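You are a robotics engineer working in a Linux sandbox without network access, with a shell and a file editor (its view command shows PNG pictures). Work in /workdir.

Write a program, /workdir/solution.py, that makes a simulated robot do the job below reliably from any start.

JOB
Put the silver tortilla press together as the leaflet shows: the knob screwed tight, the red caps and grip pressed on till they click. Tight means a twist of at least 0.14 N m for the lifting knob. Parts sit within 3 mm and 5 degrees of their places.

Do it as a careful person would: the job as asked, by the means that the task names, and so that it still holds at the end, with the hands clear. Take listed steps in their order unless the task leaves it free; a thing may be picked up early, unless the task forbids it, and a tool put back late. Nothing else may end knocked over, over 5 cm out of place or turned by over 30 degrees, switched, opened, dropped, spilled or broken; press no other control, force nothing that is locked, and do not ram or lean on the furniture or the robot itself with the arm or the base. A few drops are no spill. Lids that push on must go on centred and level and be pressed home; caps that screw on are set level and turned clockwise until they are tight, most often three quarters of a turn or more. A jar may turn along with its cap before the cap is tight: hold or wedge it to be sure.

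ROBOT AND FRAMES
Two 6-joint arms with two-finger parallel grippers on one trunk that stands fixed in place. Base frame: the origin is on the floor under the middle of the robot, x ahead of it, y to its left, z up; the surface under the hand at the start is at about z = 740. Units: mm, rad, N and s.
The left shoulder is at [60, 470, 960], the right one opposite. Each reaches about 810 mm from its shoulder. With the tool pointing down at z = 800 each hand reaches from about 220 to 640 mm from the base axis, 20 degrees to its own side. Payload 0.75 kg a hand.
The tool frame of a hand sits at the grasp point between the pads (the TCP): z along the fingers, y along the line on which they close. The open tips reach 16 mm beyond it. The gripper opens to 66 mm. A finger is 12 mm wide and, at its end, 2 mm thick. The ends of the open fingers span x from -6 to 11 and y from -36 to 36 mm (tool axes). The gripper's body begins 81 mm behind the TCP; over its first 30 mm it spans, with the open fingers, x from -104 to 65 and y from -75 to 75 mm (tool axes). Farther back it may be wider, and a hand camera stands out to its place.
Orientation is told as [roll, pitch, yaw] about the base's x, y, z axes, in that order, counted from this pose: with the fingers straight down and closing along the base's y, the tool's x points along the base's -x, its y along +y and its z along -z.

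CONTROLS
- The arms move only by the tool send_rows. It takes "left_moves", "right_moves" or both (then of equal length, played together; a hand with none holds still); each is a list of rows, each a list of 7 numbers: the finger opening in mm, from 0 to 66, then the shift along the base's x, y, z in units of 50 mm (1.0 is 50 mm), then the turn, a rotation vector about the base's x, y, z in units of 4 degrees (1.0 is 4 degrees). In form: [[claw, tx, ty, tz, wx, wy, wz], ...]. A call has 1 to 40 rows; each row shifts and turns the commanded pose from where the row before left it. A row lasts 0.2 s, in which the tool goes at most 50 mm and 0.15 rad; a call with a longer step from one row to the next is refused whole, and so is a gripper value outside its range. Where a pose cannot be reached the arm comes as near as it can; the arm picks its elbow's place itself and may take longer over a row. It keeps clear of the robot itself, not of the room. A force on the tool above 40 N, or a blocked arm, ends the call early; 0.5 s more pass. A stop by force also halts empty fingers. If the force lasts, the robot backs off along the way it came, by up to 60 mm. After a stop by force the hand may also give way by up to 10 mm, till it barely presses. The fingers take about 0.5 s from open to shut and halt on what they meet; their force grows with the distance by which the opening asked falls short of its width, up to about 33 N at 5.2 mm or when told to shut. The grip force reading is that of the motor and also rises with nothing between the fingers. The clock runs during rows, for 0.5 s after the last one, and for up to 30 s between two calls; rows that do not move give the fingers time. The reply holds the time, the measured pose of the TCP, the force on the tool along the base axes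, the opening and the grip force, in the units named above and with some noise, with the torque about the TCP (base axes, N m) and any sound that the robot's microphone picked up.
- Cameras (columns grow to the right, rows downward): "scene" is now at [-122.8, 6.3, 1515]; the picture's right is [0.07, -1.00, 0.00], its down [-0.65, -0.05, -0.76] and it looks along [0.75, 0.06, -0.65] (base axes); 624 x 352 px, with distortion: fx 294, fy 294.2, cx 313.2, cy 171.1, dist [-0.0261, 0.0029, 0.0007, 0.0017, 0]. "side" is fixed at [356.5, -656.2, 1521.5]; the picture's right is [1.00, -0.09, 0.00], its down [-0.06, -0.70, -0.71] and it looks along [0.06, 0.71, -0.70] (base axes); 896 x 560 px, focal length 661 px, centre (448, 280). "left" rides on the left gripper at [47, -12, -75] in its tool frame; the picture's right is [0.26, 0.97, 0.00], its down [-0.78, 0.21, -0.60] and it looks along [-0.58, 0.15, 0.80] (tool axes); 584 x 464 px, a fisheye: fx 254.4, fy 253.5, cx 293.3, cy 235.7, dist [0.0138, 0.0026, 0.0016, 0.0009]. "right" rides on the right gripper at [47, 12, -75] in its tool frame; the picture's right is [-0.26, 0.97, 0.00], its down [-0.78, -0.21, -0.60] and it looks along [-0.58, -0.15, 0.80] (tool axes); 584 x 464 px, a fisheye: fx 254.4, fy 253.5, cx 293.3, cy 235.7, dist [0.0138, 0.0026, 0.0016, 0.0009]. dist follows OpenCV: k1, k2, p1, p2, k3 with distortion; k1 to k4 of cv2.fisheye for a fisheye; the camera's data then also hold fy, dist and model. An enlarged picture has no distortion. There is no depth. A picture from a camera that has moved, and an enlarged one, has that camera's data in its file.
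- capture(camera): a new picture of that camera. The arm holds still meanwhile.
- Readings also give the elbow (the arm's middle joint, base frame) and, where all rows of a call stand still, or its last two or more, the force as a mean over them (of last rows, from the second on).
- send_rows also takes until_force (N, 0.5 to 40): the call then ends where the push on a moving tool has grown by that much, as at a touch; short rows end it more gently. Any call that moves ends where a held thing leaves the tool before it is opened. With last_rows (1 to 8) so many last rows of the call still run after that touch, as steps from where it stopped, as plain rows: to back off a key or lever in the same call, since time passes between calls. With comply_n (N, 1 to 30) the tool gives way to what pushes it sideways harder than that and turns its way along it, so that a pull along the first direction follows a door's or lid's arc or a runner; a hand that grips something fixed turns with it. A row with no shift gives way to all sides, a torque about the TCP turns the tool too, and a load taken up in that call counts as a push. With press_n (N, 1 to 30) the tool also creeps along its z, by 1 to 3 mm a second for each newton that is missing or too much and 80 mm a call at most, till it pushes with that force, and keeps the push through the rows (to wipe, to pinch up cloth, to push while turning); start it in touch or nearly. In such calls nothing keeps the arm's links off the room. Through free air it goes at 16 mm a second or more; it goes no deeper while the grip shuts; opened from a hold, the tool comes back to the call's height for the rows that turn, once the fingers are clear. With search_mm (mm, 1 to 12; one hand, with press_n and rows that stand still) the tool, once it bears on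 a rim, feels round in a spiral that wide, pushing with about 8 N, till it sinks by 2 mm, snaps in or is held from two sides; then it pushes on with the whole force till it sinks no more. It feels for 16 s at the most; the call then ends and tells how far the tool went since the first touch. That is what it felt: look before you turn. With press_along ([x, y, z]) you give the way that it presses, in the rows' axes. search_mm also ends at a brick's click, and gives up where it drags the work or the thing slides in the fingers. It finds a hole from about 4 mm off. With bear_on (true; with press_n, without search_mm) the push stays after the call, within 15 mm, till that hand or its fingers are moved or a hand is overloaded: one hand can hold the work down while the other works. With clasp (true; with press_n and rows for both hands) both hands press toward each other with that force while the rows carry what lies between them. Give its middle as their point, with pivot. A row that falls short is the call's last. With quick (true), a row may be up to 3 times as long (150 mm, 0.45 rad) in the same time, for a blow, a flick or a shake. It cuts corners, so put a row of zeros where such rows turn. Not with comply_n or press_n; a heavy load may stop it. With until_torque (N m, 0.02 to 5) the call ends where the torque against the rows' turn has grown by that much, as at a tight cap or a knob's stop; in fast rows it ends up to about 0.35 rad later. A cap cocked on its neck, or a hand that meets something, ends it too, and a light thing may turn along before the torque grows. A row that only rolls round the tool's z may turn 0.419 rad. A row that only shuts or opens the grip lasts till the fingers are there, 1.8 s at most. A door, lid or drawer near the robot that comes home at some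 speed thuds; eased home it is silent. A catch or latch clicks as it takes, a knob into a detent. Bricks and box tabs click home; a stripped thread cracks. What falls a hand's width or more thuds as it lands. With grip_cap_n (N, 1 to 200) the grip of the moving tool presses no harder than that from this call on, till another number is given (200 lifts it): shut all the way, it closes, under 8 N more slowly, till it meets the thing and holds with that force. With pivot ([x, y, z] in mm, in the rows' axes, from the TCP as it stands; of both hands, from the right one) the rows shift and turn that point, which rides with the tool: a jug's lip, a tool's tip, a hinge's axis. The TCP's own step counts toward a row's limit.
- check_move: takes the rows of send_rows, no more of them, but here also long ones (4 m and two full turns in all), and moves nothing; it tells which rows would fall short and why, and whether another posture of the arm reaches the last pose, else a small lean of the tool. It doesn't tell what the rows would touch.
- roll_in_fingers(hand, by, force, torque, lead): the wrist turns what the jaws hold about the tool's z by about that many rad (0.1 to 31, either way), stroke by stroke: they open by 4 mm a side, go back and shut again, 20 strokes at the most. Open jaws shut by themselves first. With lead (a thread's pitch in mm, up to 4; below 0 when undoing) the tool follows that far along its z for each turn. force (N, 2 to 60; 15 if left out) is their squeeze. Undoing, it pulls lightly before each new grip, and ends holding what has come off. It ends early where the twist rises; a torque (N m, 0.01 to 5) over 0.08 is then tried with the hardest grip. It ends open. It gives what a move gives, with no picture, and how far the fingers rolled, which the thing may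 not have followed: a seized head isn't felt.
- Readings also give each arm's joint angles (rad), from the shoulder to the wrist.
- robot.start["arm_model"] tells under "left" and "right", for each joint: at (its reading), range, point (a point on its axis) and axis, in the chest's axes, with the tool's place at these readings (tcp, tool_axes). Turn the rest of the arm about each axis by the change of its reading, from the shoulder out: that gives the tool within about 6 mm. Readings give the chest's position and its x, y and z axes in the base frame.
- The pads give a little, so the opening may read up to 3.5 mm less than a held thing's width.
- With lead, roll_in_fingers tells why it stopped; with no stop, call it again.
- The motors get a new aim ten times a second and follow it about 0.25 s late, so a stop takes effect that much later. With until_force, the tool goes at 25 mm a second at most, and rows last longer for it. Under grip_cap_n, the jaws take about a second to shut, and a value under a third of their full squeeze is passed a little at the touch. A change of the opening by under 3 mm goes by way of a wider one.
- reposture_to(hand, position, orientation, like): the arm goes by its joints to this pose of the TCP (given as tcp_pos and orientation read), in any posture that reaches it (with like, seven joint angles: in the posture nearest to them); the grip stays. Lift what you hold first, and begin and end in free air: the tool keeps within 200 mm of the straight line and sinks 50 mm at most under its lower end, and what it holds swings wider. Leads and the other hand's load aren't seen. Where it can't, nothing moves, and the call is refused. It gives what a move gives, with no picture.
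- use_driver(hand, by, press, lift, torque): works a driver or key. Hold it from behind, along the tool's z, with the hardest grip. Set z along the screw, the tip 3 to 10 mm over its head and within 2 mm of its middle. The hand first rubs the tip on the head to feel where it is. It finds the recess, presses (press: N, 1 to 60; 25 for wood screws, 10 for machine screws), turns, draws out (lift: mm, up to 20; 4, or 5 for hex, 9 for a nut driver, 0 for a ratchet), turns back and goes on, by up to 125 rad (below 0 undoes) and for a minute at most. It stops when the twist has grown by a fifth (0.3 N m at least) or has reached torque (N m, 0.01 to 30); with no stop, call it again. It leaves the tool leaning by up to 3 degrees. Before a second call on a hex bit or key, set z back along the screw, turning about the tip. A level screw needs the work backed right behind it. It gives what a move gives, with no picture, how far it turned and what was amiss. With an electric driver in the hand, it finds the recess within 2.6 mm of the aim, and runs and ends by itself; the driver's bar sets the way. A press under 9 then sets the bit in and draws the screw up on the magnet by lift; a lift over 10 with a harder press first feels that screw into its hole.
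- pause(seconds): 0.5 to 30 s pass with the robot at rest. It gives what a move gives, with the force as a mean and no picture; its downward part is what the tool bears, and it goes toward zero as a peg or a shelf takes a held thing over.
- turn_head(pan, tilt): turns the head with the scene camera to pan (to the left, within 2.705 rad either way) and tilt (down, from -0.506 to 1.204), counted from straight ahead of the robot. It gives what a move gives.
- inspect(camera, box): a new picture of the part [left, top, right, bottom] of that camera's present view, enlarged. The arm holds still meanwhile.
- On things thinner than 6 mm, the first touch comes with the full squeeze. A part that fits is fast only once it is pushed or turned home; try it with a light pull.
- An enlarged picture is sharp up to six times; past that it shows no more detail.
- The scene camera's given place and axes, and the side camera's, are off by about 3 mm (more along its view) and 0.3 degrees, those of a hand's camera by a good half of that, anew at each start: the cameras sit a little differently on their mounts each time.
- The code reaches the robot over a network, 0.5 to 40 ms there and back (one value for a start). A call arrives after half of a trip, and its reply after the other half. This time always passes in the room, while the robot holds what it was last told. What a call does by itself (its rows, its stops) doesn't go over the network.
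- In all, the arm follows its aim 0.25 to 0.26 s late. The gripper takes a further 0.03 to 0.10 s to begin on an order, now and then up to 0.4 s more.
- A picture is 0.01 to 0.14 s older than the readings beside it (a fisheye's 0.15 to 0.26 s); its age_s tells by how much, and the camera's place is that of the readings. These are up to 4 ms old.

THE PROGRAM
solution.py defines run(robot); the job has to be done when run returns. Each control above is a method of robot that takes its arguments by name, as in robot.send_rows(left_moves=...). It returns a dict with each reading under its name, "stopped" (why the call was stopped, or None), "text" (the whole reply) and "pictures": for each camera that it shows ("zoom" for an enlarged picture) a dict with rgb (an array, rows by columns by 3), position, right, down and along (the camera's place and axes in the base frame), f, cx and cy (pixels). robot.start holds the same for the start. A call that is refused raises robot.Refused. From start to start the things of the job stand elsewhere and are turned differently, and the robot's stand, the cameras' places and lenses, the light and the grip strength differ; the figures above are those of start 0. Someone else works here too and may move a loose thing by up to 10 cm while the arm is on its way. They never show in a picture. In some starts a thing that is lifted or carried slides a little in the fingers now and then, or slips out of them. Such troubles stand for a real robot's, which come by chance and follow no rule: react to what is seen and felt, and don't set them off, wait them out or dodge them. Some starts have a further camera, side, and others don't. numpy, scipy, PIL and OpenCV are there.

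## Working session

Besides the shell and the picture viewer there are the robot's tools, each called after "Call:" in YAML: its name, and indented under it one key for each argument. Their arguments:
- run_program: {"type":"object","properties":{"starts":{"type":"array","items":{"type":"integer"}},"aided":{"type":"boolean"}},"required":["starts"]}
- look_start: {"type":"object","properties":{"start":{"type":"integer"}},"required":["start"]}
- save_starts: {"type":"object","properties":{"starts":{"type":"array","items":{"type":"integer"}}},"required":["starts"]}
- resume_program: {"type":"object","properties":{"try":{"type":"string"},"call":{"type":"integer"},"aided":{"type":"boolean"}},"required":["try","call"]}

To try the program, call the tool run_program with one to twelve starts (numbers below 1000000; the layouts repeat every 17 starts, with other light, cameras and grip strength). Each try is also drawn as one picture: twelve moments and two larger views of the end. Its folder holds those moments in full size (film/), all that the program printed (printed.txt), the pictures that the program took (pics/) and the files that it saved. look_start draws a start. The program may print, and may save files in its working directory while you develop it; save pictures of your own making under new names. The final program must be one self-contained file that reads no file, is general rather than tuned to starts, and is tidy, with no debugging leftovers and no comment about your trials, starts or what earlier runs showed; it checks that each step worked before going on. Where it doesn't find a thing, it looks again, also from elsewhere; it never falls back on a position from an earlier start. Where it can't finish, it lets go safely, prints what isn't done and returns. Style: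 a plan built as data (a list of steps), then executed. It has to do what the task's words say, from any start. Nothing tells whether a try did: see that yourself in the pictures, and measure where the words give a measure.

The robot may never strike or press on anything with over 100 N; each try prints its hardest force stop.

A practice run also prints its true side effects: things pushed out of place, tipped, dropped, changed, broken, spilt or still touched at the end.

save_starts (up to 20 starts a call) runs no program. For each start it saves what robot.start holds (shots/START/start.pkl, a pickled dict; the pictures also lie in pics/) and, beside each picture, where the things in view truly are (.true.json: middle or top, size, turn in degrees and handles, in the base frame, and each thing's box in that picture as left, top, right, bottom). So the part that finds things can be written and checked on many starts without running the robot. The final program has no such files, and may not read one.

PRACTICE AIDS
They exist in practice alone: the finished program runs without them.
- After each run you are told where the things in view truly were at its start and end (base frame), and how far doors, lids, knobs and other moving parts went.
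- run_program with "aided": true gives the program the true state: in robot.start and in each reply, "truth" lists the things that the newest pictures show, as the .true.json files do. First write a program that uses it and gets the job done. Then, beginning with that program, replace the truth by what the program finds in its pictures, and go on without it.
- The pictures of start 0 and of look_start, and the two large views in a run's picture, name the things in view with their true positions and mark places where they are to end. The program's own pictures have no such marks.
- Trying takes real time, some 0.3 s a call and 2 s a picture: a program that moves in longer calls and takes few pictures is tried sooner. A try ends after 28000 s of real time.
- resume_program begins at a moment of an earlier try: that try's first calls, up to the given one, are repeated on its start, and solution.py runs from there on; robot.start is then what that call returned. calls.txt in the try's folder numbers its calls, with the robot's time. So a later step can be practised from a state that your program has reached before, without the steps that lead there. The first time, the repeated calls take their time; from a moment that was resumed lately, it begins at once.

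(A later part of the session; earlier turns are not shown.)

Call:
run_program:
  starts: [0,2,3,4,5,6,8,9,10,11,12,13]

```text
start 0: the program ran to its end; ended at 1579 s after 1184 calls; force stops 0; side effects: tp lever is still touched; picture: runs/043_start0/film.png
truly, at the start (base frame, mm): press base middle [558.0, 137.0, 798.0], turned -74.0 degrees; lower press plate middle [668.0, 466.0, 766.0], turned -115.0 degrees; upper press plate middle [588.0, -105.0, 772.0], turned -90.0 degrees; press lever middle [497.0, 376.0, 770.0], turned -180.0 degrees; pivot pin middle [447.0, -240.0, 792.0], turned -90.0 degrees; pivot pin middle [507.0, -240.0, 792.0], turned -90.0 degrees; pin cap middle [356.0, -176.0, 749.0], turned 55.0 degrees; pin cap middle [457.0, -153.0, 761.0], turned -89.0 degrees; lever grip middle [430.0, 387.0, 791.0], turned -92.0 degrees; lifting knob middle [679.0, -291.0, 753.0], turned 86.0 degrees; red salsa jar middle [452.0, -385.0, 776.0], turned -100.0 degrees; green salsa jar middle [472.0, -475.0, 776.0], turned -98.0 degrees; blue parts board middle [572.0, 110.0, 768.0], turned -90.0 degrees
truly, at the end (base frame, mm): press base middle [368.0, -23.0, 793.0], turned -92.0 degrees; lower press plate middle [369.0, -25.0, 787.0], turned 88.0 degrees; upper press plate middle [387.0, -23.0, 801.0], turned -92.0 degrees; press lever middle [348.0, -20.0, 825.0], turned -90.0 degrees; pivot pin middle [255.0, -15.0, 814.0], turned -2.0 degrees; pivot pin middle [477.0, -23.0, 802.0], turned 177.0 degrees; pin cap middle [476.0, -60.0, 802.0], turned 178.0 degrees; pin cap middle [254.0, -54.0, 814.0], turned -2.0 degrees; lever grip middle [427.0, -67.0, 805.0], turned 118.0 degrees; lifting knob middle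 [333.0, 26.0, 799.0], turned -136.0 degrees; blue parts board middle [572.0, 110.0, 768.0], turned -90.0 degrees; red salsa jar middle [456.0, -404.0, 776.0], turned -100.0 degrees
truly, parts that move: brown carton left wall turns from 90 (shut) to 0 (open) degrees: 2 at the start, 2 to 2 on the way, 2 at the end; brown carton left bottom flap turns from 90 (shut) to 0 (open) degrees: 0 at the start, 0 to 0 on the way, 0 at the end; brown carton left top flap turns from 90 (shut) to 0 (open) degrees: 0 at the start, 0 to 0 on the way, 0 at the end; brown carton front top flap turns from 90 (shut) to 0 (open) degrees: 0 at the start, 0 to 0 on the way, 0 at the end
[992] the lever is not where it should be
[1023] the lever is not where it should be
[1059] the lever is not where it should be
[1153] the lever is not where it should be
[1184] the lever is not where it should be
gave up at look the press over

start 2: the program ran to its end; ended at 1371 s after 986 calls; force stops 0; side effects: none; picture: runs/043_start2/film.png
truly, at the start (base frame, mm): press base middle [572.0, 160.0, 798.0], turned -90.0 degrees; lower press plate middle [627.0, 462.0, 766.0], turned -81.0 degrees; upper press plate middle [639.0, -44.0, 772.0], turned -94.0 degrees; press lever middle [497.0, 426.0, 770.0], turned -180.0 degrees; pivot pin middle [447.0, -190.0, 792.0], turned -90.0 degrees; pivot pin middle [507.0, -190.0, 792.0], turned -90.0 degrees; pin cap middle [447.0, -266.0, 749.0], turned -147.0 degrees; pin cap middle [481.0, -24.0, 761.0], turned -50.0 degrees; lever grip middle [624.0, 295.0, 791.0], turned 78.0 degrees; lifting knob middle [347.0, 116.0, 753.0], turned -7.0 degrees; red salsa jar middle [452.0, -335.0, 776.0], turned -100.0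 degrees; blue parts board middle [572.0, 160.0, 768.0], turned -90.0 degrees; green salsa jar middle [472.0, -425.0, 776.0], turned -98.0 degrees
truly, at the end (base frame, mm): press base middle [361.0, -47.0, 793.0], turned -86.0 degrees; lower press plate middle [361.0, -46.0, 787.0], turned -87.0 degrees; upper press plate middle [380.0, -43.0, 801.0], turned -88.0 degrees; press lever middle [344.0, -53.0, 825.0], turned -89.0 degrees; pivot pin middle [470.0, -36.0, 802.0], turned 3.0 degrees; pivot pin middle [357.0, 185.0, 748.0], turned -16.0 degrees; pin cap middle [447.0, -266.0, 749.0], turned -147.0 degrees; pin cap middle [472.0, -73.0, 802.0], turned 4.0 degrees; lever grip middle [348.0, 303.0, 752.0], turned -180.0 degrees; lifting knob middle [322.0, 2.0, 800.0], turned -82.0 degrees; red salsa jar middle [452.0, -335.0, 776.0], turned -100.0 degrees; blue parts board middle [572.0, 160.0, 768.0], turned -90.0 degrees; green salsa jar middle [472.0, -425.0, 776.0], turned -98.0 degrees
truly, parts that move: brown carton left wall turns from 90 (shut) to 0 (open) degrees: 2 at the start, 2 to 2 on the way, 2 at the end; brown carton left bottom flap turns from 90 (shut) to 0 (open) degrees: 0 at the start, 0 to 0 on the way, 0 at the end; brown carton left top flap turns from 90 (shut) to 0 (open) degrees: 0 at the start, 0 to 0 on the way, 0 at the end; brown carton front bottom flap turns from 90 (shut) to 0 (open) degrees: 0 at the start, 0 to 0 on the way, 0 at the end
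[112] the right fingers shut to 16 mm, not 12
[139] the right fingers shut to 16 mm, not 12
[159] the upper plate is not where it should be
[737] the right hand fell short (out of reach)
[986] the lever is not where it should be
gave up at lay the lever between the tall ears

start 3: the program ran to its end; ended at 1429 s after 1043 calls; force stops 5, the hardest at 44 N; side effects: none; picture: runs/043_start3/film.png
truly, at the start (base frame, mm): press base middle [613.0, 98.0, 798.0], turned 91.0 degrees; lower press plate middle [685.0, 337.0, 766.0], turned -89.0 degrees; upper press plate middle [646.0, -143.0, 772.0], turned -89.0 degrees; press lever middle [550.0, 336.0, 770.0], turned -179.0 degrees; pivot pin middle [507.0, -280.0, 792.0], turned -89.0 degrees; pivot pin middle [567.0, -279.0, 792.0], turned -89.0 degrees; pin cap middle [411.0, -176.0, 749.0], turned 23.0 degrees; pin cap middle [640.0, -340.0, 751.0], turned -16.0 degrees; lever grip middle [433.0, 273.0, 779.0], turned -26.0 degrees; lifting knob middle [485.0, -225.0, 765.0], turned -76.0 degrees; brown carton left wall middle [347.0, -715.0, 748.0], turned to 2.0 degrees (shut 90.0, open 0.0); brown carton left bottom flap middle [262.0, -715.0, 748.0], turned to 0.0 degrees (shut 90.0, open 0.0); brown carton middle [347.0, -745.0, 742.0], turned -90.0 degrees; brown carton front bottom flap middle [258.0, -745.0, 742.0], turned to 0.0 degrees (shut 90.0, open 0.0); brown carton left top flap middle [432.0, -715.0, 748.0], turned to 0.0 degrees (shut 90.0, open 0.0); brown carton front top flap middle [436.0, -745.0, 742.0], turned to 0.0 degrees (shut 90.0, open 0.0)
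truly, at the end (base frame, mm): press base middle [381.0, -50.0, 786.0], turned 89.0 degrees; lower press plate middle [382.0, -50.0, 780.0], turned -90.0 degrees; upper press plate middle [361.0, -50.0, 792.0], turned 89.0 degrees; press lever middle [396.0, -47.0, 820.0], turned 87.0 degrees; pivot pin middle [271.0, -53.0, 783.0], turned 179.0 degrees; pivot pin middle [491.0, -56.0, 819.0], turned 179.0 degrees; pin cap middle [272.0, -16.0, 783.0], turned 179.0 degrees; pin cap middle [491.0, -19.0, 819.0], turned 179.0 degrees; lever grip middle [286.0, -42.0, 820.0], turned 87.0 degrees; lifting knob middle [416.0, -97.0, 797.0], turned -93.0 degrees; blue parts board middle [628.0, 72.0, 768.0], turned -89.0 degrees; red salsa jar middle [515.0, -442.0, 776.0], turned -102.0 degrees; green salsa jar middle [522.0, -525.0, 776.0], turned -98.0 degrees
truly, parts that move: brown carton left wall turns from 90 (shut) to 0 (open) degrees: 2 at the start, 2 to 2 on the way, 2 at the end; brown carton left bottom flap turns from 90 (shut) to 0 (open) degrees: 0 at the start, 0 to 0 on the way, 0 at the end; brown carton front bottom flap turns from 90 (shut) to 0 (open) degrees: 0 at the start, 0 to 0 on the way, 0 at the end; brown carton left top flap turns from 90 (shut) to 0 (open) degrees: 0 at the start, 0 to 0 on the way, 0 at the end; brown carton front top flap turns from 90 (shut) to 0 (open) degrees: 0 at the start, 0 to 0 on the way, 0 at the end
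[87] the right hand fell short (stopped in row 6 (right hand): the force on the tool 
[383] the left fingers shut to 35 mm, not 22
[896] the cap has not clicked home
[1032] the lever is not where it should be
[1043] no hand can take hold of the upper plate in its place
gave up at look the press over

start 4: the program ran to its end; ended at 402 s after 232 calls; force stops 0; side effects: tp platen is still touched; picture: runs/043_start4/film.png
truly, at the start (base frame, mm): press base middle [348.0, 203.0, 793.0], turned 160.0 degrees; lower press plate middle [644.0, 455.0, 766.0], turned -107.0 degrees; upper press plate middle [588.0, -105.0, 772.0], turned -90.0 degrees; press lever middle [497.0, 376.0, 770.0], turned 180.0 degrees; pivot pin middle [447.0, -240.0, 792.0], turned -90.0 degrees; pivot pin middle [507.0, -240.0, 792.0], turned -90.0 degrees; pin cap middle [494.0, -322.0, 749.0], turned -168.0 degrees; pin cap middle [459.0, -84.0, 761.0], turned -70.0 degrees; lever grip middle [420.0, 387.0, 791.0], turned -102.0 degrees; lifting knob middle [374.0, -251.0, 753.0], turned 172.0 degrees; red salsa jar middle [452.0, -385.0, 776.0], turned -100.0 degrees; green salsa jar middle [472.0, -475.0, 776.0], turned -98.0 degrees
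truly, at the end (base frame, mm): press base middle [348.0, 203.0, 793.0], turned 160.0 degrees; lower press plate middle [644.0, 455.0, 766.0], turned -107.0 degrees; upper press plate middle [625.0, -26.0, 773.0], turned -86.0 degrees; press lever middle [497.0, 375.0, 770.0], turned -180.0 degrees; pivot pin middle [447.0, -240.0, 792.0], turned -90.0 degrees; pivot pin middle [507.0, -240.0, 792.0], turned -90.0 degrees; pin cap middle [494.0, -322.0, 749.0], turned -168.0 degrees; pin cap middle [429.0, 362.0, 761.0], turned 157.0 degrees; lever grip middle [456.0, 623.0, 779.0], turned -118.0 degrees; lifting knob middle [374.0, -251.0, 753.0], turned 172.0 degrees; blue parts board middle [572.0, 110.0, 768.0], turned -90.0 degrees; red salsa jar middle [452.0, -385.0, 776.0], turned -100.0 degrees; press leaflet middle [875.0, 126.0, 873.0], turned -89.0 degrees; green salsa jar middle [472.0, -475.0, 776.0], turned -98.0 degrees
truly, parts that move: brown carton left wall turns from 90 (shut) to 0 (open) degrees: 2 at the start, 2 to 2 on the way, 2 at the end; brown carton left bottom flap turns from 90 (shut) to 0 (open) degrees: 0 at the start, 0 to 0 on the way, 0 at the end; brown carton left top flap turns from 90 (shut) to 0 (open) degrees: 0 at the start, 0 to 0 on the way, 0 at the end
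[91] the upper plate is not where it should be
[151] the right fingers shut to 15 mm, not 12
[176] the right fingers shut to 15 mm, not 12
[203] the right fingers shut to 16 mm, not 12
[232] the right fingers shut to 15 mm, not 12
gave up at set the base where both hands reach it

start 5: the program ran to its end; ended at 1116 s after 855 calls; force stops 0; side effects: none; picture: runs/043_start5/film.png
truly, at the start (base frame, mm): press base middle [606.0, 156.0, 798.0], turned -91.0 degrees; lower press plate middle [632.0, 375.0, 766.0], turned -90.0 degrees; upper press plate middle [540.0, -110.0, 772.0], turned -84.0 degrees; press lever middle [497.0, 376.0, 770.0], turned -180.0 degrees; pivot pin middle [447.0, -240.0, 792.0], turned -90.0 degrees; pivot pin middle [507.0, -240.0, 792.0], turned -90.0 degrees; pin cap middle [344.0, -131.0, 749.0], turned -165.0 degrees; pin cap middle [494.0, -304.0, 749.0], turned -117.0 degrees; lever grip middle [367.0, 180.0, 752.0], turned -92.0 degrees; lifting knob middle [549.0, -313.0, 753.0], turned -60.0 degrees; red salsa jar middle [452.0, -385.0, 776.0], turned -100.0 degrees; green salsa jar middle [472.0, -475.0, 776.0], turned -98.0 degrees; blue parts board middle [572.0, 110.0, 768.0], turned -90.0 degrees
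truly, at the end (base frame, mm): press base middle [361.0, -40.0, 793.0], turned -93.0 degrees; lower press plate middle [362.0, -39.0, 787.0], turned -93.0 degrees; upper press plate middle [380.0, -39.0, 801.0], turned -94.0 degrees; press lever middle [361.0, -28.0, 826.0], turned -87.0 degrees; pivot pin middle [285.0, 229.0, 748.0], turned -52.0 degrees; pivot pin middle [471.0, -41.0, 802.0], turned -4.0 degrees; pin cap middle [469.0, -78.0, 802.0], turned -5.0 degrees; pin cap middle [494.0, -304.0, 749.0], turned -117.0 degrees; lever grip middle [367.0, 180.0, 752.0], turned -92.0 degrees; lifting knob middle [328.0, 11.0, 800.0], turned 7.0 degrees; blue parts board middle [572.0, 110.0, 768.0], turned -90.0 degrees; red salsa jar middle [452.0, -385.0, 776.0], turned -100.0 degrees
truly, parts that move: brown carton left wall turns from 90 (shut) to 0 (open) degrees: 2 at the start, 2 to 2 on the way, 2 at the end; brown carton left bottom flap turns from 90 (shut) to 0 (open) degrees: 0 at the start, 0 to 0 on the way, 0 at the end; brown carton left top flap turns from 90 (shut) to 0 (open) degrees: 0 at the start, 0 to 0 on the way, 0 at the end; brown carton front top flap turns from 90 (shut) to 0 (open) degrees: 0 at the start, 0 to 0 on the way, 0 at the end; brown carton front bottom flap turns from 90 (shut) to 0 (open) degrees: 0 at the start, 0 to 0 on the way, 0 at the end
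[468] the knob is not where it should be
[799] the lever is not where it should be
[816] the lever is not where it should be
[833] the lever is not where it should be
[855] the lever is not where it should be
gave up at lay the lever between the tall ears

start 6: the program ran to its end; ended at 1239 s after 871 calls; force stops 10, the hardest at 43 N; side effects: tp lever is still touched; tp lever does not stay where it was left; picture: runs/043_start6/film.png
truly, at the start (base frame, mm): press base middle [440.0, 99.0, 793.0], turned 84.0 degrees; lower press plate middle [635.0, 326.0, 766.0], turned -91.0 degrees; upper press plate middle [581.0, -153.0, 772.0], turned -91.0 degrees; press lever middle [500.0, 329.0, 770.0], turned 179.0 degrees; pivot pin middle [438.0, -285.0, 792.0], turned -91.0 degrees; pivot pin middle [498.0, -286.0, 792.0], turned -91.0 degrees; pin cap middle [463.0, -342.0, 749.0], turned 141.0 degrees; pin cap middle [543.0, -365.0, 749.0], turned -88.0 degrees; lever grip middle [451.0, 256.0, 791.0], turned -87.0 degrees; lifting knob middle [402.0, -128.0, 765.0], turned -178.0 degrees; blue parts board middle [570.0, 62.0, 768.0], turned -91.0 degrees; red salsa jar middle [452.0, -435.0, 776.0], turned -100.0 degrees; green salsa jar middle [472.0, -525.0, 776.0], turned -98.0 degrees
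truly, at the end (base frame, mm): press base middle [419.0, -48.0, 793.0], turned 90.0 degrees; lower press plate middle [420.0, -48.0, 787.0], turned -90.0 degrees; upper press plate middle [397.0, -48.0, 796.0], turned 90.0 degrees; press lever middle [428.0, -48.0, 833.0], turned 90.0 degrees; pivot pin middle [310.0, -53.0, 778.0], turned -180.0 degrees; pivot pin middle [498.0, -286.0, 792.0], turned -91.0 degrees; pin cap middle [310.0, -14.0, 778.0], turned -179.0 degrees; pin cap middle [543.0, -365.0, 749.0], turned -88.0 degrees; lever grip middle [305.0, 285.0, 779.0], turned -87.0 degrees; lifting knob middle [452.0, -95.0, 807.0], turned 172.0 degrees; blue parts board middle [570.0, 62.0, 768.0], turned -91.0 degrees; press leaflet middle [869.0, 13.0, 873.0], turned -92.0 degrees; red salsa jar middle [446.0, -447.0, 776.0], turned -102.0 degrees
truly, parts that move: brown carton left wall turns from 90 (shut) to 0 (open) degrees: 2 at the start, 2 to 2 on the way, 2 at the end; brown carton left bottom flap turns from 90 (shut) to 0 (open) degrees: 0 at the start, 0 to 0 on the way, 0 at the end; brown carton left top flap turns from 90 (shut) to 0 (open) degrees: 0 at the start, 0 to 0 on the way, 0 at the end; brown carton front top flap turns from 90 (shut) to 0 (open) degrees: 0 at the start, 0 to 0 on the way, 0 at the end
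[314] the pin is not where it should be
[707] the lever is not where it should be
[756] the lever has slid too far in the fingers
[813] the lever is not where it should be
[871] the right hand cannot follow a straight way
gave up at lay the lever between the tall ears

start 8: the program ran to its end; ended at 343 s after 195 calls; force stops 1, the hardest at 40 N; side effects: tp platen is still touched; picture: runs/043_start8/film.png
truly, at the start (base frame, mm): press base middle [496.0, 255.0, 798.0], turned 88.0 degrees; lower press plate middle [632.0, 525.0, 766.0], turned -90.0 degrees; upper press plate middle [617.0, 25.0, 772.0], turned 178.0 degrees; press lever middle [497.0, 526.0, 770.0], turned -180.0 degrees; pivot pin middle [447.0, -90.0, 792.0], turned -90.0 degrees; pivot pin middle [507.0, -90.0, 792.0], turned -90.0 degrees; pin cap middle [422.0, -165.0, 749.0], turned -21.0 degrees; pin cap middle [371.0, 20.0, 749.0], turned -36.0 degrees; lever grip middle [367.0, 109.0, 752.0], turned 92.0 degrees; lifting knob middle [654.0, -163.0, 753.0], turned -45.0 degrees; blue parts board middle [572.0, 260.0, 768.0], turned -90.0 degrees; red salsa jar middle [452.0, -235.0, 776.0], turned -100.0 degrees; green salsa jar middle [472.0, -325.0, 776.0], turned -98.0 degrees
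truly, at the end (base frame, mm): press base middle [496.0, 255.0, 798.0], turned 88.0 degrees; lower press plate middle [632.0, 525.0, 766.0], turned -90.0 degrees; upper press plate middle [629.0, 77.0, 772.0], turned -173.0 degrees; press lever middle [497.0, 526.0, 770.0], turned -180.0 degrees; pivot pin middle [447.0, -90.0, 792.0], turned -90.0 degrees; pivot pin middle [507.0, -90.0, 792.0], turned -90.0 degrees; pin cap middle [422.0, -165.0, 749.0], turned -21.0 degrees; pin cap middle [239.0, -109.0, 749.0], turned 83.0 degrees; lever grip middle [292.0, -160.0, 752.0], turned 2.0 degrees; lifting knob middle [654.0, -163.0, 753.0], turned -45.0 degrees; blue parts board middle [572.0, 260.0, 768.0], turned -90.0 degrees; brown carton left wall middle [297.0, -515.0, 748.0], turned to 2.0 degrees (shut 90.0, open 0.0); brown carton left bottom flap middle [212.0, -515.0, 748.0], turned to 0.0 degrees (shut 90.0, open 0.0); press leaflet middle [858.0, 321.0, 873.0], turned -88.0 degrees; brown carton front bottom flap middle [208.0, -545.0, 742.0], turned to 0.0 degrees (shut 90.0, open 0.0); brown carton left top flap middle [382.0, -515.0, 748.0], turned to 0.0 degrees (shut 90.0, open 0.0)
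truly, parts that move: brown carton left wall turns from 90 (shut) to 0 (open) degrees: 2 at the start, 2 to 2 on the way, 2 at the end; brown carton left bottom flap turns from 90 (shut) to 0 (open) degrees: 0 at the start, 0 to 0 on the way, 0 at the end; brown carton left top flap turns from 90 (shut) to 0 (open) degrees: 0 at the start, 0 to 0 on the way, 0 at the end; brown carton front bottom flap turns from 90 (shut) to 0 (open) degrees: 0 at the start, 0 to 0 on the way, 0 at the end; brown carton front top flap turns from 90 (shut) to 0 (open) degrees: 0 at the start, 0 to 0 on the way, 0 at the end
[31] the grip lies another way round
[57] the left fingers shut to 35 mm, not 24
[144] the left fingers shut to 15 mm, not 12
[164] the upper plate is not where it should be
[195] the left fingers shut to 15 mm, not 12
gave up at set the base where both hands reach it

start 9: the program ran to its end; ended at 264 s after 163 calls; force stops 0; side effects: none; picture: runs/043_start9/film.png
truly, at the start (base frame, mm): press base middle [572.0, 210.0, 798.0], turned -90.0 degrees; lower press plate middle [647.0, 507.0, 766.0], turned 92.0 degrees; upper press plate middle [588.0, -5.0, 772.0], turned -90.0 degrees; press lever middle [497.0, 476.0, 770.0], turned -180.0 degrees; pivot pin middle [447.0, -140.0, 792.0], turned -90.0 degrees; pivot pin middle [507.0, -140.0, 792.0], turned -90.0 degrees; pin cap middle [394.0, -181.0, 749.0], turned 134.0 degrees; pin cap middle [375.0, -33.0, 749.0], turned 74.0 degrees; lever grip middle [366.0, 131.0, 779.0], turned -29.0 degrees; lifting knob middle [339.0, -127.0, 753.0], turned -104.0 degrees; red salsa jar middle [452.0, -285.0, 776.0], turned -100.0 degrees; blue parts board middle [572.0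, 210.0, 768.0], turned -90.0 degrees; green salsa jar middle [472.0, -375.0, 776.0], turned -98.0 degrees; masa flour box middle [492.0, -480.0, 777.0], turned -7.0 degrees
truly, at the end (base frame, mm): press base middle [572.0, 210.0, 798.0], turned -90.0 degrees; lower press plate middle [647.0, 507.0, 766.0], turned 92.0 degrees; upper press plate middle [473.0, -8.0, 772.0], turned -56.0 degrees; press lever middle [497.0, 475.0, 770.0], turned 180.0 degrees; pivot pin middle [447.0, -140.0, 792.0], turned -90.0 degrees; pivot pin middle [507.0, -140.0, 792.0], turned -90.0 degrees; pin cap middle [394.0, -181.0, 749.0], turned 134.0 degrees; pin cap middle [292.0, -150.0, 749.0], turned 90.0 degrees; lever grip middle [416.0, 645.0, 779.0], turned 44.0 degrees; lifting knob middle [339.0, -127.0, 753.0], turned -104.0 degrees; brown carton left wall middle [297.0, -565.0, 748.0], turned to 2.0 degrees (shut 90.0, open 0.0); brown carton left bottom flap middle [212.0, -565.0, 748.0], turned to 0.0 degrees (shut 90.0, open 0.0); brown carton middle [297.0, -595.0, 742.0], turned -90.0 degrees; brown carton left top flap middle [382.0, -565.0, 748.0], turned to 0.0 degrees (shut 90.0, open 0.0); brown carton front bottom flap middle [208.0, -595.0, 742.0], turned to 0.0 degrees (shut 90.0, open 0.0); green salsa jar middle [472.0, -375.0, 776.0], turned -98.0 degrees
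truly, parts that move: brown carton left wall turns from 90 (shut) to 0 (open) degrees: 2 at the start, 2 to 2 on the way, 2 at the end; brown carton left bottom flap turns from 90 (shut) to 0 (open) degrees: 0 at the start, 0 to 0 on the way, 0 at the end; brown carton left top flap turns from 90 (shut) to 0 (open) degrees: 0 at the start, 0 to 0 on the way, 0 at the end; brown carton front bottom flap turns from 90 (shut) to 0 (open) degrees: 0 at the start, 0 to 0 on the way, 0 at the end
[87] the right fingers shut to 15 mm, not 12
[126] no hand can pick up the upper plate
[139] the base cannot be brought to where both hands reach it
[151] the base cannot be brought to where both hands reach it
[163] the base cannot be brought to where both hands reach it
gave up at set the base where both hands reach it

start 10: the program ran to its end; ended at 1160 s after 795 calls; force stops 0; side effects: none; picture: runs/043_start10/film.png
truly, at the start (base frame, mm): press base middle [572.0, 160.0, 798.0], turned -90.0 degrees; lower press plate middle [639.0, 491.0, 766.0], turned 83.0 degrees; upper press plate middle [627.0, -112.0, 772.0], turned 2.0 degrees; press lever middle [497.0, 426.0, 770.0], turned 180.0 degrees; pivot pin middle [447.0, -190.0, 792.0], turned -90.0 degrees; pivot pin middle [507.0, -190.0, 792.0], turned -90.0 degrees; pin cap middle [363.0, -85.0, 749.0], turned -49.0 degrees; pin cap middle [581.0, -245.0, 749.0], turned -10.0 degrees; lever grip middle [375.0, 374.0, 779.0], turned -101.0 degrees; lifting knob middle [477.0, 25.0, 765.0], turned 35.0 degrees; red salsa jar middle [452.0, -335.0, 776.0], turned -100.0 degrees; blue parts board middle [572.0, 160.0, 768.0], turned -90.0 degrees; green salsa jar middle [472.0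, -425.0, 776.0], turned -98.0 degrees
truly, at the end (base frame, mm): press base middle [350.0, -59.0, 793.0], turned -93.0 degrees; lower press plate middle [351.0, -61.0, 787.0], turned -92.0 degrees; upper press plate middle [370.0, -62.0, 800.0], turned -93.0 degrees; press lever middle [343.0, -57.0, 826.0], turned -92.0 degrees; pivot pin middle [460.0, -62.0, 801.0], turned -3.0 degrees; pivot pin middle [295.0, 197.0, 748.0], turned 116.0 degrees; pin cap middle [458.0, -99.0, 800.0], turned 177.0 degrees; pin cap middle [581.0, -245.0, 749.0], turned -10.0 degrees; lever grip middle [375.0, 374.0, 779.0], turned -101.0 degrees; lifting knob middle [317.0, -12.0, 800.0], turned 152.0 degrees; red salsa jar middle [452.0, -335.0, 776.0], turned -100.0 degrees; blue parts board middle [572.0, 160.0, 768.0], turned -90.0 degrees; green salsa jar middle [472.0, -425.0, 776.0], turned -98.0 degrees
truly, parts that move: brown carton left wall turns from 90 (shut) to 0 (open) degrees: 2 at the start, 2 to 2 on the way, 2 at the end; brown carton left bottom flap turns from 90 (shut) to 0 (open) degrees: 0 at the start, 0 to 0 on the way, 0 at the end; brown carton left top flap turns from 90 (shut) to 0 (open) degrees: 0 at the start, 0 to 0 on the way, 0 at the end
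[91] the right fingers shut to 15 mm, not 12
[117] the right fingers shut to 15 mm, not 12
[142] the right fingers shut to 15 mm, not 12
[779] the lever is not where it should be
[795] the lever is not where it should be
gave up at lay the lever between the tall ears

start 11: the program ran to its end; ended at 1510 s after 1068 calls; force stops 1, the hardest at 46 N; side effects: none; picture: runs/043_start11/film.png
truly, at the start (base frame, mm): press base middle [623.0, 195.0, 798.0], turned 89.0 degrees; lower press plate middle [632.0, 425.0, 766.0], turned -90.0 degrees; upper press plate middle [572.0, -5.0, 772.0], turned 93.0 degrees; press lever middle [497.0, 426.0, 770.0], turned 180.0 degrees; pivot pin middle [447.0, -190.0, 792.0], turned -90.0 degrees; pivot pin middle [507.0, -190.0, 792.0], turned -90.0 degrees; pin cap middle [575.0, -262.0, 749.0], turned -85.0 degrees; pin cap middle [427.0, -81.0, 761.0], turned -162.0 degrees; lever grip middle [367.0, 55.0, 779.0], turned 99.0 degrees; lifting knob middle [427.0, 96.0, 765.0], turned -87.0 degrees; red salsa jar middle [452.0, -335.0, 776.0], turned -100.0 degrees; blue parts board middle [572.0, 160.0, 768.0], turned -90.0 degrees
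truly, at the end (base frame, mm): press base middle [407.0, -37.0, 793.0], turned 118.0 degrees; lower press plate middle [407.0, -37.0, 787.0], turned -62.0 degrees; upper press plate middle [387.0, -48.0, 796.0], turned 118.0 degrees; press lever middle [419.0, -36.0, 828.0], turned 121.0 degrees; pivot pin middle [312.0, -92.0, 779.0], turned -152.0 degrees; pivot pin middle [502.0, 9.0, 838.0], turned 24.0 degrees; pin cap middle [482.0, 45.0, 837.0], turned -137.0 degrees; pin cap middle [294.0, -59.0, 778.0], turned -152.0 degrees; lever grip middle [313.0, 154.0, 752.0], turned 90.0 degrees; lifting knob middle [458.0, -64.0, 807.0], turned 74.0 degrees; green salsa jar middle [472.0, -425.0, 776.0], turned -98.0 degrees; red salsa jar middle [452.0, -336.0, 776.0], turned -100.0 degrees; brown carton left wall middle [297.0, -615.0, 748.0], turned to 2.0 degrees (shut 90.0, open 0.0); brown carton left bottom flap middle [212.0, -615.0, 748.0], turned to 0.0 degrees (shut 90.0, open 0.0); masa flour box middle [492.0, -530.0, 777.0], turned -7.0 degrees; brown carton left top flap middle [382.0, -615.0, 748.0], turned to 0.0 degrees (shut 90.0, open 0.0)
truly, parts that move: brown carton left wall turns from 90 (shut) to 0 (open) degrees: 2 at the start, 2 to 2 on the way, 2 at the end; brown carton left bottom flap turns from 90 (shut) to 0 (open) degrees: 0 at the start, 0 to 0 on the way, 0 at the end; brown carton left top flap turns from 90 (shut) to 0 (open) degrees: 0 at the start, 0 to 0 on the way, 0 at the end; brown carton front top flap turns from 90 (shut) to 0 (open) degrees: 0 at the start, 0 to 0 on the way, 0 at the end
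[133] no hand can pick up the upper plate
[265] the left hand fell short (stopped in row 8 (left hand): the held thing left the 
[1043] the right fingers shut to 0 mm, not 14
[1064] no hand can put the grip in its place
[1068] no hand can put the grip in its place
gave up at press the grip on the lever

start 12: the program ran to its end; ended at 1149 s after 834 calls; force stops 1, the hardest at 43 N; side effects: none; picture: runs/043_start12/film.png
truly, at the start (base frame, mm): press base middle [431.0, 103.0, 793.0], turned -104.0 degrees; lower press plate middle [615.0, 444.0, 766.0], turned 99.0 degrees; upper press plate middle [588.0, -105.0, 772.0], turned -90.0 degrees; press lever middle [497.0, 376.0, 770.0], turned -180.0 degrees; pivot pin middle [447.0, -240.0, 792.0], turned -90.0 degrees; pivot pin middle [507.0, -240.0, 792.0], turned -90.0 degrees; pin cap middle [704.0, -299.0, 749.0], turned 52.0 degrees; pin cap middle [750.0, -262.0, 749.0], turned -86.0 degrees; lever grip middle [376.0, 319.0, 779.0], turned -176.0 degrees; lifting knob middle [414.0, -167.0, 765.0], turned 78.0 degrees; blue parts board middle [572.0, 110.0, 768.0], turned -90.0 degrees; red salsa jar middle [452.0, -385.0, 776.0], turned -100.0 degrees
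truly, at the end (base frame, mm): press base middle [368.0, -41.0, 793.0], turned -94.0 degrees; lower press plate middle [367.0, -41.0, 787.0], turned 86.0 degrees; upper press plate middle [386.0, -45.0, 801.0], turned -93.0 degrees; press lever middle [349.0, -34.0, 825.0], turned -91.0 degrees; pivot pin middle [477.0, -45.0, 802.0], turned -4.0 degrees; pivot pin middle [432.0, 350.0, 760.0], turned 13.0 degrees; pin cap middle [474.0, -82.0, 802.0], turned 175.0 degrees; pin cap middle [750.0, -262.0, 749.0], turned -86.0 degrees; lever grip middle [376.0, 319.0, 779.0], turned -176.0 degrees; lifting knob middle [333.0, 5.0, 799.0], turned 109.0 degrees; blue parts board middle [572.0, 110.0, 768.0], turned -90.0 degrees; red salsa jar middle [452.0, -385.0, 776.0], turned -100.0 degrees
truly, parts that move: brown carton left wall turns from 90 (shut) to 0 (open) degrees: 2 at the start, 2 to 2 on the way, 2 at the end; brown carton left bottom flap turns from 90 (shut) to 0 (open) degrees: 0 at the start, 0 to 0 on the way, 0 at the end; brown carton left top flap turns from 90 (shut) to 0 (open) degrees: 0 at the start, 0 to 0 on the way, 0 at the end
[714] the lever is not where it should be
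[731] the lever is not where it should be
[748] the lever is not where it should be
[812] the right hand fell short (stopped in row 4 (right hand): the force on the tool 
[834] the lever is not where it should be
gave up at lay the lever between the tall ears

start 13: the program ran to its end; ended at 665 s after 560 calls; force stops 0; side effects: none; picture: runs/043_start13/film.png
truly, at the start (base frame, mm): press base middle [574.0, 273.0, 798.0], turned -90.0 degrees; lower press plate middle [630.0, 525.0, 766.0], turned 93.0 degrees; upper press plate middle [590.0, 58.0, 772.0], turned -90.0 degrees; press lever middle [500.0, 539.0, 770.0], turned 180.0 degrees; pivot pin middle [449.0, -77.0, 792.0], turned -90.0 degrees; pivot pin middle [509.0, -77.0, 792.0], turned -90.0 degrees; pin cap middle [659.0, -174.0, 749.0], turned -132.0 degrees; pin cap middle [444.0, -152.0, 749.0], turned -39.0 degrees; lever grip middle [370.0, 72.0, 779.0], turned 91.0 degrees; lifting knob middle [395.0, 275.0, 753.0], turned -81.0 degrees; red salsa jar middle [452.0, -235.0, 776.0], turned -100.0 degrees; green salsa jar middle [472.0, -325.0, 776.0], turned -98.0 degrees
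truly, at the end (base frame, mm): press base middle [406.0, 83.0, 793.0], turned -83.0 degrees; lower press plate middle [406.0, 84.0, 787.0], turned 97.0 degrees; upper press plate middle [425.0, 89.0, 801.0], turned -85.0 degrees; press lever middle [500.0, 539.0, 770.0], turned 180.0 degrees; pivot pin middle [512.0, 114.0, 802.0], turned 8.0 degrees; pivot pin middle [510.0, -76.0, 792.0], turned -90.0 degrees; pin cap middle [659.0, -174.0, 749.0], turned -132.0 degrees; pin cap middle [444.0, -152.0, 749.0], turned -39.0 degrees; lever grip middle [350.0, 388.0, 752.0], turned 179.0 degrees; lifting knob middle [456.0, 353.0, 765.0], turned -17.0 degrees; blue parts board middle [575.0, 274.0, 768.0], turned -90.0 degrees; brown carton left wall middle [297.0, -515.0, 748.0], turned to 2.0 degrees (shut 90.0, open 0.0); brown carton left bottom flap middle [212.0, -515.0, 748.0], turned to 0.0 degrees (shut 90.0, open 0.0); brown carton middle [297.0, -545.0, 742.0], turned -90.0 degrees; brown carton front bottom flap middle [208.0, -545.0, 742.0], turned to 0.0 degrees (shut 90.0, open 0.0); brown carton left top flap middle [382.0, -515.0, 748.0], turned to 0.0 degrees (shut 90.0, open 0.0)
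truly, parts that move: brown carton left wall turns from 90 (shut) to 0 (open) degrees: 2 at the start, 2 to 2 on the way, 2 at the end; brown carton left bottom flap turns from 90 (shut) to 0 (open) degrees: 0 at the start, 0 to 0 on the way, 0 at the end; brown carton front bottom flap turns from 90 (shut) to 0 (open) degrees: 0 at the start, 0 to 0 on the way, 0 at the end; brown carton left top flap turns from 90 (shut) to 0 (open) degrees: 0 at the start, 0 to 0 on the way, 0 at the end; brown carton front top flap turns from 90 (shut) to 0 (open) degrees: 0 at the start, 0 to 0 on the way, 0 at the end
[420] the pin is no longer in the fingers
[456] the pin is not where it should be
[498] the left fingers shut to 14 mm, not 22
[531] the pin is not where it should be
[560] the pin is not where it should be
gave up at push a pin through the hinge
```

```bash
cd /workdir && cat src/k_look.py src/k_fit.py
```

```text
NEAR, FAR, LOST = 3.0, 15.0, 32.0
IN_FINGERS = (2.5, 0.8, 2.5, 0.03, 0.12, 0.03)


def slack(part, room, shift, span):
    """A frame at the point about which the part would turn, as loose as its pose is in doubt."""
    if isinstance(part.parent, Part):
        tip = pose(None, part.seat.tip)
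        frame = Frame(part.T @ tip, part.seat.play, part.parent)
        frame.start = part.seat.T @ tip
        return frame
    if part.parent is not None:
        return Frame(pose(None, PINCH), IN_FINGERS, part.parent)
    spread = vec(3, 3, 1, 0.012, 0.012, 0.04) if span == NEAR else vec(4, 4, 1.5, 0.03, 0.03, min(7 / part.solid.radius, 0.2))
    spread[5] *= not part.kind.round or abs(part.T[2, 2]) < 0.9
    frame = Frame(pose(None, part.middle), spread, shift)
    if part.kind is BASE:
        frame.start = room.standing(part.T) @ inv(part.T) @ frame.T
    return frame


def swings(part, held):
    """The turns with which a part is sought: it may have swivelled between the fingers, or on what it stands on."""
    step = 7 / part.solid.radius
    count, axis = (int(0.42 / step), part.parent.world[:3, 1]) if held else (int(step < 0.2), Z)
    return [k * step * axis for k in range(-count, count + 1)]


def align(shots, hands, parts, span):
    """Fits the hands, the parts and all that is joined to them to the pictures; undoes it unless the parts show well."""
    room, both = hands[0].room, (hands[0], hands[0].other)
    bodies = [p for p in room.parts if any(p.root is q.root for q in parts)]
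    before = [(f, f.parent, f.T) for f in bodies + [h.tool for h in hands]]
    shift = Frame(np.eye(4), (room.doubt, room.doubt, 0, 0, 0, 0) if span == LOST else None)
    frames = [slack(p, room, shift, span) for p in bodies]
    for part, frame in zip(bodies, frames):
        part.attach(frame)
    for hand in both:
        hand.tool.start, hand.tool.spread = hand.tool.T, np.repeat(hand.doubt, 3) if hand in hands else None
    blockers = [p for p in room.parts if p.found and p not in bodies] + both[0].shapes() + both[1].shapes() + [room.sockets]
    if span == NEAR:
        fit(shots, bodies, blockers, NEAR + 1)
    else:
        sought = {p: swings(p, any(h.held is p for h in both)) for p in bodies if p in parts or p.solid.radius > 60}
        track(shots, bodies, blockers, sought, span)
    drift, shift.T = shift.T[:3, 3] * (1, 1, 0), np.eye(4)
    for part, (_, parent, _) in zip(bodies, before):
        part.attach(parent)
    if any(p.score < 0.6 * p.kind.score for p in parts):
        for frame, _, T in before:
            frame.T = T
        return False
    if span == LOST and any(p.root.parent is None for p in parts):
        room.shift(drift)
    return True


def true_view(shot):
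    view, camera = shot
    view.T = camera.world
    return view


def check_stance(hand, part, shot):
    """From close by, makes sure that a red or dark part lies the way round that the head saw."""
    best = examine(true_view(shot), hand.room, part, part.T, hand.shapes())
    part.seen_close = max(best.score, part.score) > 0.75 * part.kind.score
    if part.seen_close and best.score > part.score - 0.03 and best.T[:3, 2] @ part.T[:3, 2] < 0.85:
        part.T = best.T
        raise Trouble(f'the {part.name} lies another way round')


def look(hands, parts, span=NEAR):
    """Takes pictures with the hands' cameras and learns from them where the fingers and the parts truly are."""
    reply = hands[0].robot.pause(seconds=0.5)
    for hand in hands:
        hand.read(reply)
        if hand.held is not None and not hand.feels():
            raise Trouble(f'the {hand.held.name} is no longer in the fingers')
    shots = [hand.shot() for hand in hands]
    seen = any(align(shots, hands, parts, s) for s in (NEAR, FAR, LOST) if s >= span)
    if parts[0].parent is None and parts[0].solid.tone != 'any' and not parts[0].seen_close:
        check_stance(hands[0], parts[0], shots[0])
    if not seen:
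        raise Unseen(f'the {min(parts, key=lambda p: p.score / p.kind.score).name} is not where it should be')
    for hand in hands:
        if parts != [hand.held]:
            hand.doubt = vec(2.0, 0.015)
class Frame:
    """A pose in its parent's frame, which a fit may change within a spread (mm and rad, its own axes)."""

    def __init__(self, T, spread=None, parent=None, solid=None):
        self.T, self.start, self.parent, self.solid = T.copy(), T.copy(), parent, solid
        self.spread = None if spread is None else np.repeat(spread, 6 // len(spread)).astype(float)
        self.score = self.count = 0.0

    @property
    def world(self):
        return self.T if self.parent is None else self.parent.world @ self.T

    def loose(self):
        above = [] if self.parent is None else self.parent.loose()
        return above + ([] if self.spread is None else [self])

    def moved(self):
        d = inv(self.start) @ self.T
        return np.r_[d[:3, 3], rotvec(d[:3, :3])]


def visible_edges(view, camera, body, blockers):
    """The body's edge points that the view shows: (points, tangents, outward normals, weights) in the camera."""
    eye = camera.world[:3, 3]
    T = body.world
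    e = body.solid.outline(apply(inv(T), eye))
    M = inv(camera.world) @ T
    q = apply(M, e[:, :3])
    e = e[(e[:, 9] > 0) & (q[:, 2] > 8) & view.inside(view.pixels(q), 4)]
    if body.solid.tone != 'any':
        e = e[np.abs(e[:, 6:9]).sum(1) + (e[:, 9] > 0.99) > 0]
    for other in [body] + [b for b in blockers if b is not body]:
        back = inv(other.world)
        if len(e):
            e = e[~other.solid.hides(apply(back @ T, e[:, :3]), apply(back, eye))]
    return apply(M, e[:, :3]), e[:, 3:6] @ M[:3, :3].T, e[:, 6:9] @ M[:3, :3].T, e[:, 9]


class Match:
    """Picture edges found across the edges of one body in one view."""

    def __init__(self, view, camera, body, blockers, reach):
        self.view, self.camera, self.body = view, camera, body
        q, t, out, self.weight = visible_edges(view, camera, body, blockers)
        self.local = apply(inv(body.world) @ camera.world, q)
        if not len(q):
            return
        self.uv = view.pixels(q)
        along = unit(view.pixels(q + 0.2 * t) - self.uv)
        self.normal = along[:, ::-1] * (1, -1)
        facing = np.sign(((view.pixels(q + 0.2 * out) - self.uv) * self.normal).sum(1))
        self.scale = view.f[0] / np.median(np.linalg.norm(q, axis=1))
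        step = max(0.6, reach * self.scale / 9)
        level = int(np.clip(np.log2(step) + 0.3, 0, 3))
        s = np.arange(-24, 25) * step
        image = view.level(level, body.solid.tone)
        centre = self.uv[:, None] + s[:, None] * self.normal[:, None]
        gap = max(1.5, step) * along[:, None]
        lanes = [view.sample(image, (centre + k * gap) / 2 ** level).reshape(len(q), len(s), -1) for k in (-1, 0, 1)]
        mean = sum(lanes) / 3
        slope = (mean[:, 2:] - mean[:, :-2]) / (2 * step / 2 ** level)
        g = np.linalg.norm(slope, axis=-1)
        crossing = np.linalg.norm(lanes[2] - lanes[0], axis=-1)[:, 1:-1] / (2 * max(1.5, step) / 2 ** level)
        clean = np.maximum(g - 1.2 * crossing, 0)
        if body.solid.tone != 'any':
            clean *= slope[..., 0] * facing[:, None] <= 0
        lo, mid, hi = g[:, :-2], g[:, 1:-1], g[:, 2:]
        peak = (mid > lo) & (mid >= hi)
        clean = clean[:, 1:-1] ** 2
        self.strength = peak * clean / (clean + 16.0)
        self.offset = s[2:-2] + step * np.clip(0.5 * (lo - hi) / np.minimum(lo - 2 * mid + hi, -1e-6), -0.5, 0.5)
        best = np.argsort(-self.strength, axis=1)[:, :10]
        self.strength, self.offset = (np.take_along_axis(a, best, 1) for a in (self.strength, self.offset))

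    def gaps(self):
        """The points in the camera, their pixels, and how far from each the picture's edges lie."""
        q = apply(inv(self.camera.world) @ self.body.world, self.local)
        uv = self.view.pixels(q)
        return q, uv, self.offset - ((uv - self.uv) * self.normal).sum(1)[:, None]

    def pull(self, reach):
        """For each point, the pixels to its likely edge and the trust in them."""
        q, uv, gap = self.gaps()
        sigma = max(reach * self.scale, 0.9)
        a = self.strength * np.exp(-0.5 * (gap / sigma) ** 2)
        total = a.sum(1) + 1e-9
        slope = np.stack([((self.view.pixels(q + 0.05 * e) - uv) * self.normal).sum(1) / 0.05 for e in (X, Y, Z)], 1)
        return (a * gap).sum(1) / total, self.weight * total / (total + 0.25), slope, sigma, a.max(1)

    def rows(self, slope, frames):
        p = apply(self.body.world, self.local)
        slope = slope @ self.camera.world[:3, :3].T
        J = np.zeros((len(p), 6 * len(frames)))
        for sign, chain in ((1, self.body.loose()), (-1, self.camera.loose())):
            for f in chain:
                T, i = f.world, 6 * frames.index(f)
                s = slope @ T[:3, :3]
                J[:, i:i + 6] += sign * np.hstack([s, np.cross(apply(inv(T), p), s)])
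        return J


def adjust(matches, frames, reach, sure=False):
    """A few steps of least squares, in which a frame far beyond its spread pulls back no harder. sure: the matches
    count in full however far off they are."""
    spread = np.concatenate([np.maximum(f.spread, 1e-5) for f in frames] + [[]])
    for _ in range(4 if frames else 0):
        moved = np.concatenate([f.moved() for f in frames])
        prior = spread ** -2.0 / np.where(spread > 1e-4, np.maximum(np.abs(moved) / (1.5 * spread), 1), 1)
        H, g = np.diag(prior), -prior * moved
        for m in matches:
            gap, trust, slope, sigma, _ = m.pull(reach)
            J = m.rows(slope, frames)
            w = trust / (2.0 * (min(sigma, 3.0) if sure else sigma)) ** 2
            H += (J.T * w) @ J
            g += (J.T * w) @ gap
        for f, d in zip(frames, (1.0 if sure else 1.3) * np.linalg.solve(H, g).reshape(-1, 6)):
            f.T = f.T @ pose(rot(d[3:]), d[:3])


def loose_frames(shots, bodies):
    return list(dict.fromkeys(f for x in list(bodies) + [c for _, c in shots] for f in x.loose()))


def fit(shots, bodies, blockers=(), reach=6.0, finest=0.25):
    """Moves the loose frames till the bodies' edges lie on those of the (view, camera) shots; scores each body."""
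    blockers = list(bodies) + list(blockers)
    while True:
        matches = [m for m in (Match(v, c, b, blockers, reach) for v, c in shots for b in bodies) if len(m.local)]
        adjust(matches, loose_frames(shots, bodies), reach)
        if reach <= finest:
            break
        reach = max(reach * 0.55, finest)
    for m in matches:
        m.count, m.hits = m.weight.sum(), m.weight @ m.pull(1.3 * reach)[4]
    for b in bodies:
        b.count = sum(m.count for m in matches if m.body is b)
        b.score = sum(m.hits for m in matches if m.body is b) / (b.count + 3)
    return matches


def sweep_scores(view, camera, body, blockers, shifts, level, most=160):
    """How well the body's edges lie on the picture's for each of its shifts in the room."""
    q, t, out, weight = (a[::len(a) // most + 1] for a in visible_edges(view, camera, body, blockers))
    if len(q) < 8:
        return np.zeros(len(shifts))
    uv = view.pixels(q)
    normal = (view.pixels(q + 0.2 * t) - uv)[:, ::-1] * (1, -1)
    normal *= np.where(((view.pixels(q + 0.2 * out) - uv) * normal).sum(1) < 0, -1, 1)[:, None]
    way = np.rint(np.arctan2(normal[:, 1], normal[:, 0]) * 8 / np.pi).astype(int) % 16
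    maps = view.edge_maps(level, body.solid.tone)
    uv = np.rint(view.pixels(q + (shifts @ camera.world[:3, :3])[:, None]) / 2 ** level).astype(int)
    u, v = np.clip(uv[..., 0], 0, maps.shape[2] - 1), np.clip(uv[..., 1], 0, maps.shape[1] - 1)
    return maps[way, v, u] @ weight / (weight.sum() + 3)


def grid(u, v, span, step):
    a = np.arange(-int(span / step + 0.5), int(span / step + 0.5) + 1) * step
    return (a[:, None, None] * u + a[None, :, None] * v).reshape(-1, 3)


def seek(view, camera, body, blockers, span, turns):
    """Looks for the body within span mm of its pose, and turned about its parent by one of the rotation vectors.

    One that the camera's own hand carries can only have slid between the pads. Gives the best match."""
    T, eye, pivot = body.world, Frame(camera.world), body.parent.world
    carried, sight = camera.parent in body.loose(), apply(T, body.solid.centre) - eye.T[:3, 3]
    scale = view.f[0] / max(norm(sight), 40)
    level = int(np.clip(np.log2(min(span / 10, body.solid.radius / 7) * scale) + 0.3, 0, 2))
    step = 1.4 * 2 ** level / scale
    if carried:
        shifts = grid(pivot[:3, 0], pivot[:3, 2] / 2, span, step / 1.5)
    else:
        deep = min(span / 2, 0.07 * norm(sight))
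        depths = range(-2, 3) if span > 2.5 * deep else range(-1, 2)
        shifts = np.vstack([grid(*across(unit(sight)), span, step) + k * deep * unit(sight) for k in depths])
    blockers, found = [b for b in blockers if b is not body], []
    for w in turns:
        trial = Frame(pose(rot(w) @ pivot[:3, :3], pivot[:3, 3]) @ body.T, solid=body.solid)
        scores = sweep_scores(view, eye, trial, blockers, shifts, level) - 0.02 * (shifts ** 2).sum(1) / span ** 2 - 0.1 * w @ w
        for _ in range(2):
            i = scores.argmax()
            found.append((scores[i], shifted(trial.T, shifts[i])))
            scores[np.linalg.norm(np.cross(shifts - shifts[i], unit(sight)), axis=1) < 3 * step] = -1
    best = None
    for _, T in sorted(found, key=lambda x: -x[0])[:6 if carried else 3]:
        loose = Frame(T @ inv(body.T), body.parent.spread) if carried else Frame(pose(None, apply(T, body.solid.centre)), (8.0, 0.06))
        for m in fit([(view, eye)], [Frame(inv(loose.T) @ T, parent=loose, solid=body.solid)], blockers, 1.5 * step, 0.4):
            if best is None or m.body.score > best.body.score:
                best = m
    return best


def track(shots, bodies, blockers, sought, span):
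    """Like fit, from a poorer guess: some bodies, each with its turns, are first sought in each picture by itself."""
    matches, frames = [], loose_frames(shots, bodies)
    for carried in (True, False):
        for view, camera, body in [(v, c, b) for v, c in shots for b in sought if (c.parent in b.loose()) == carried]:
            m = seek(view, camera, body, list(bodies) + list(blockers), 18.0 if carried else span, sought[body])
            if m is not None and m.body.score > 0.36 and m.count > 15:
                m.strength *= (np.abs(m.gaps()[2]) < 1.8) * min(1, (m.body.score / 0.6) ** 4)
                m.body, m.camera = body, camera
                matches.append(m)
        for reach in (span, span / 2, span / 4, 3.0, 1.5):
            adjust(matches, frames, reach, sure=True)
    return fit(shots, bodies, blockers, 1.6)
```

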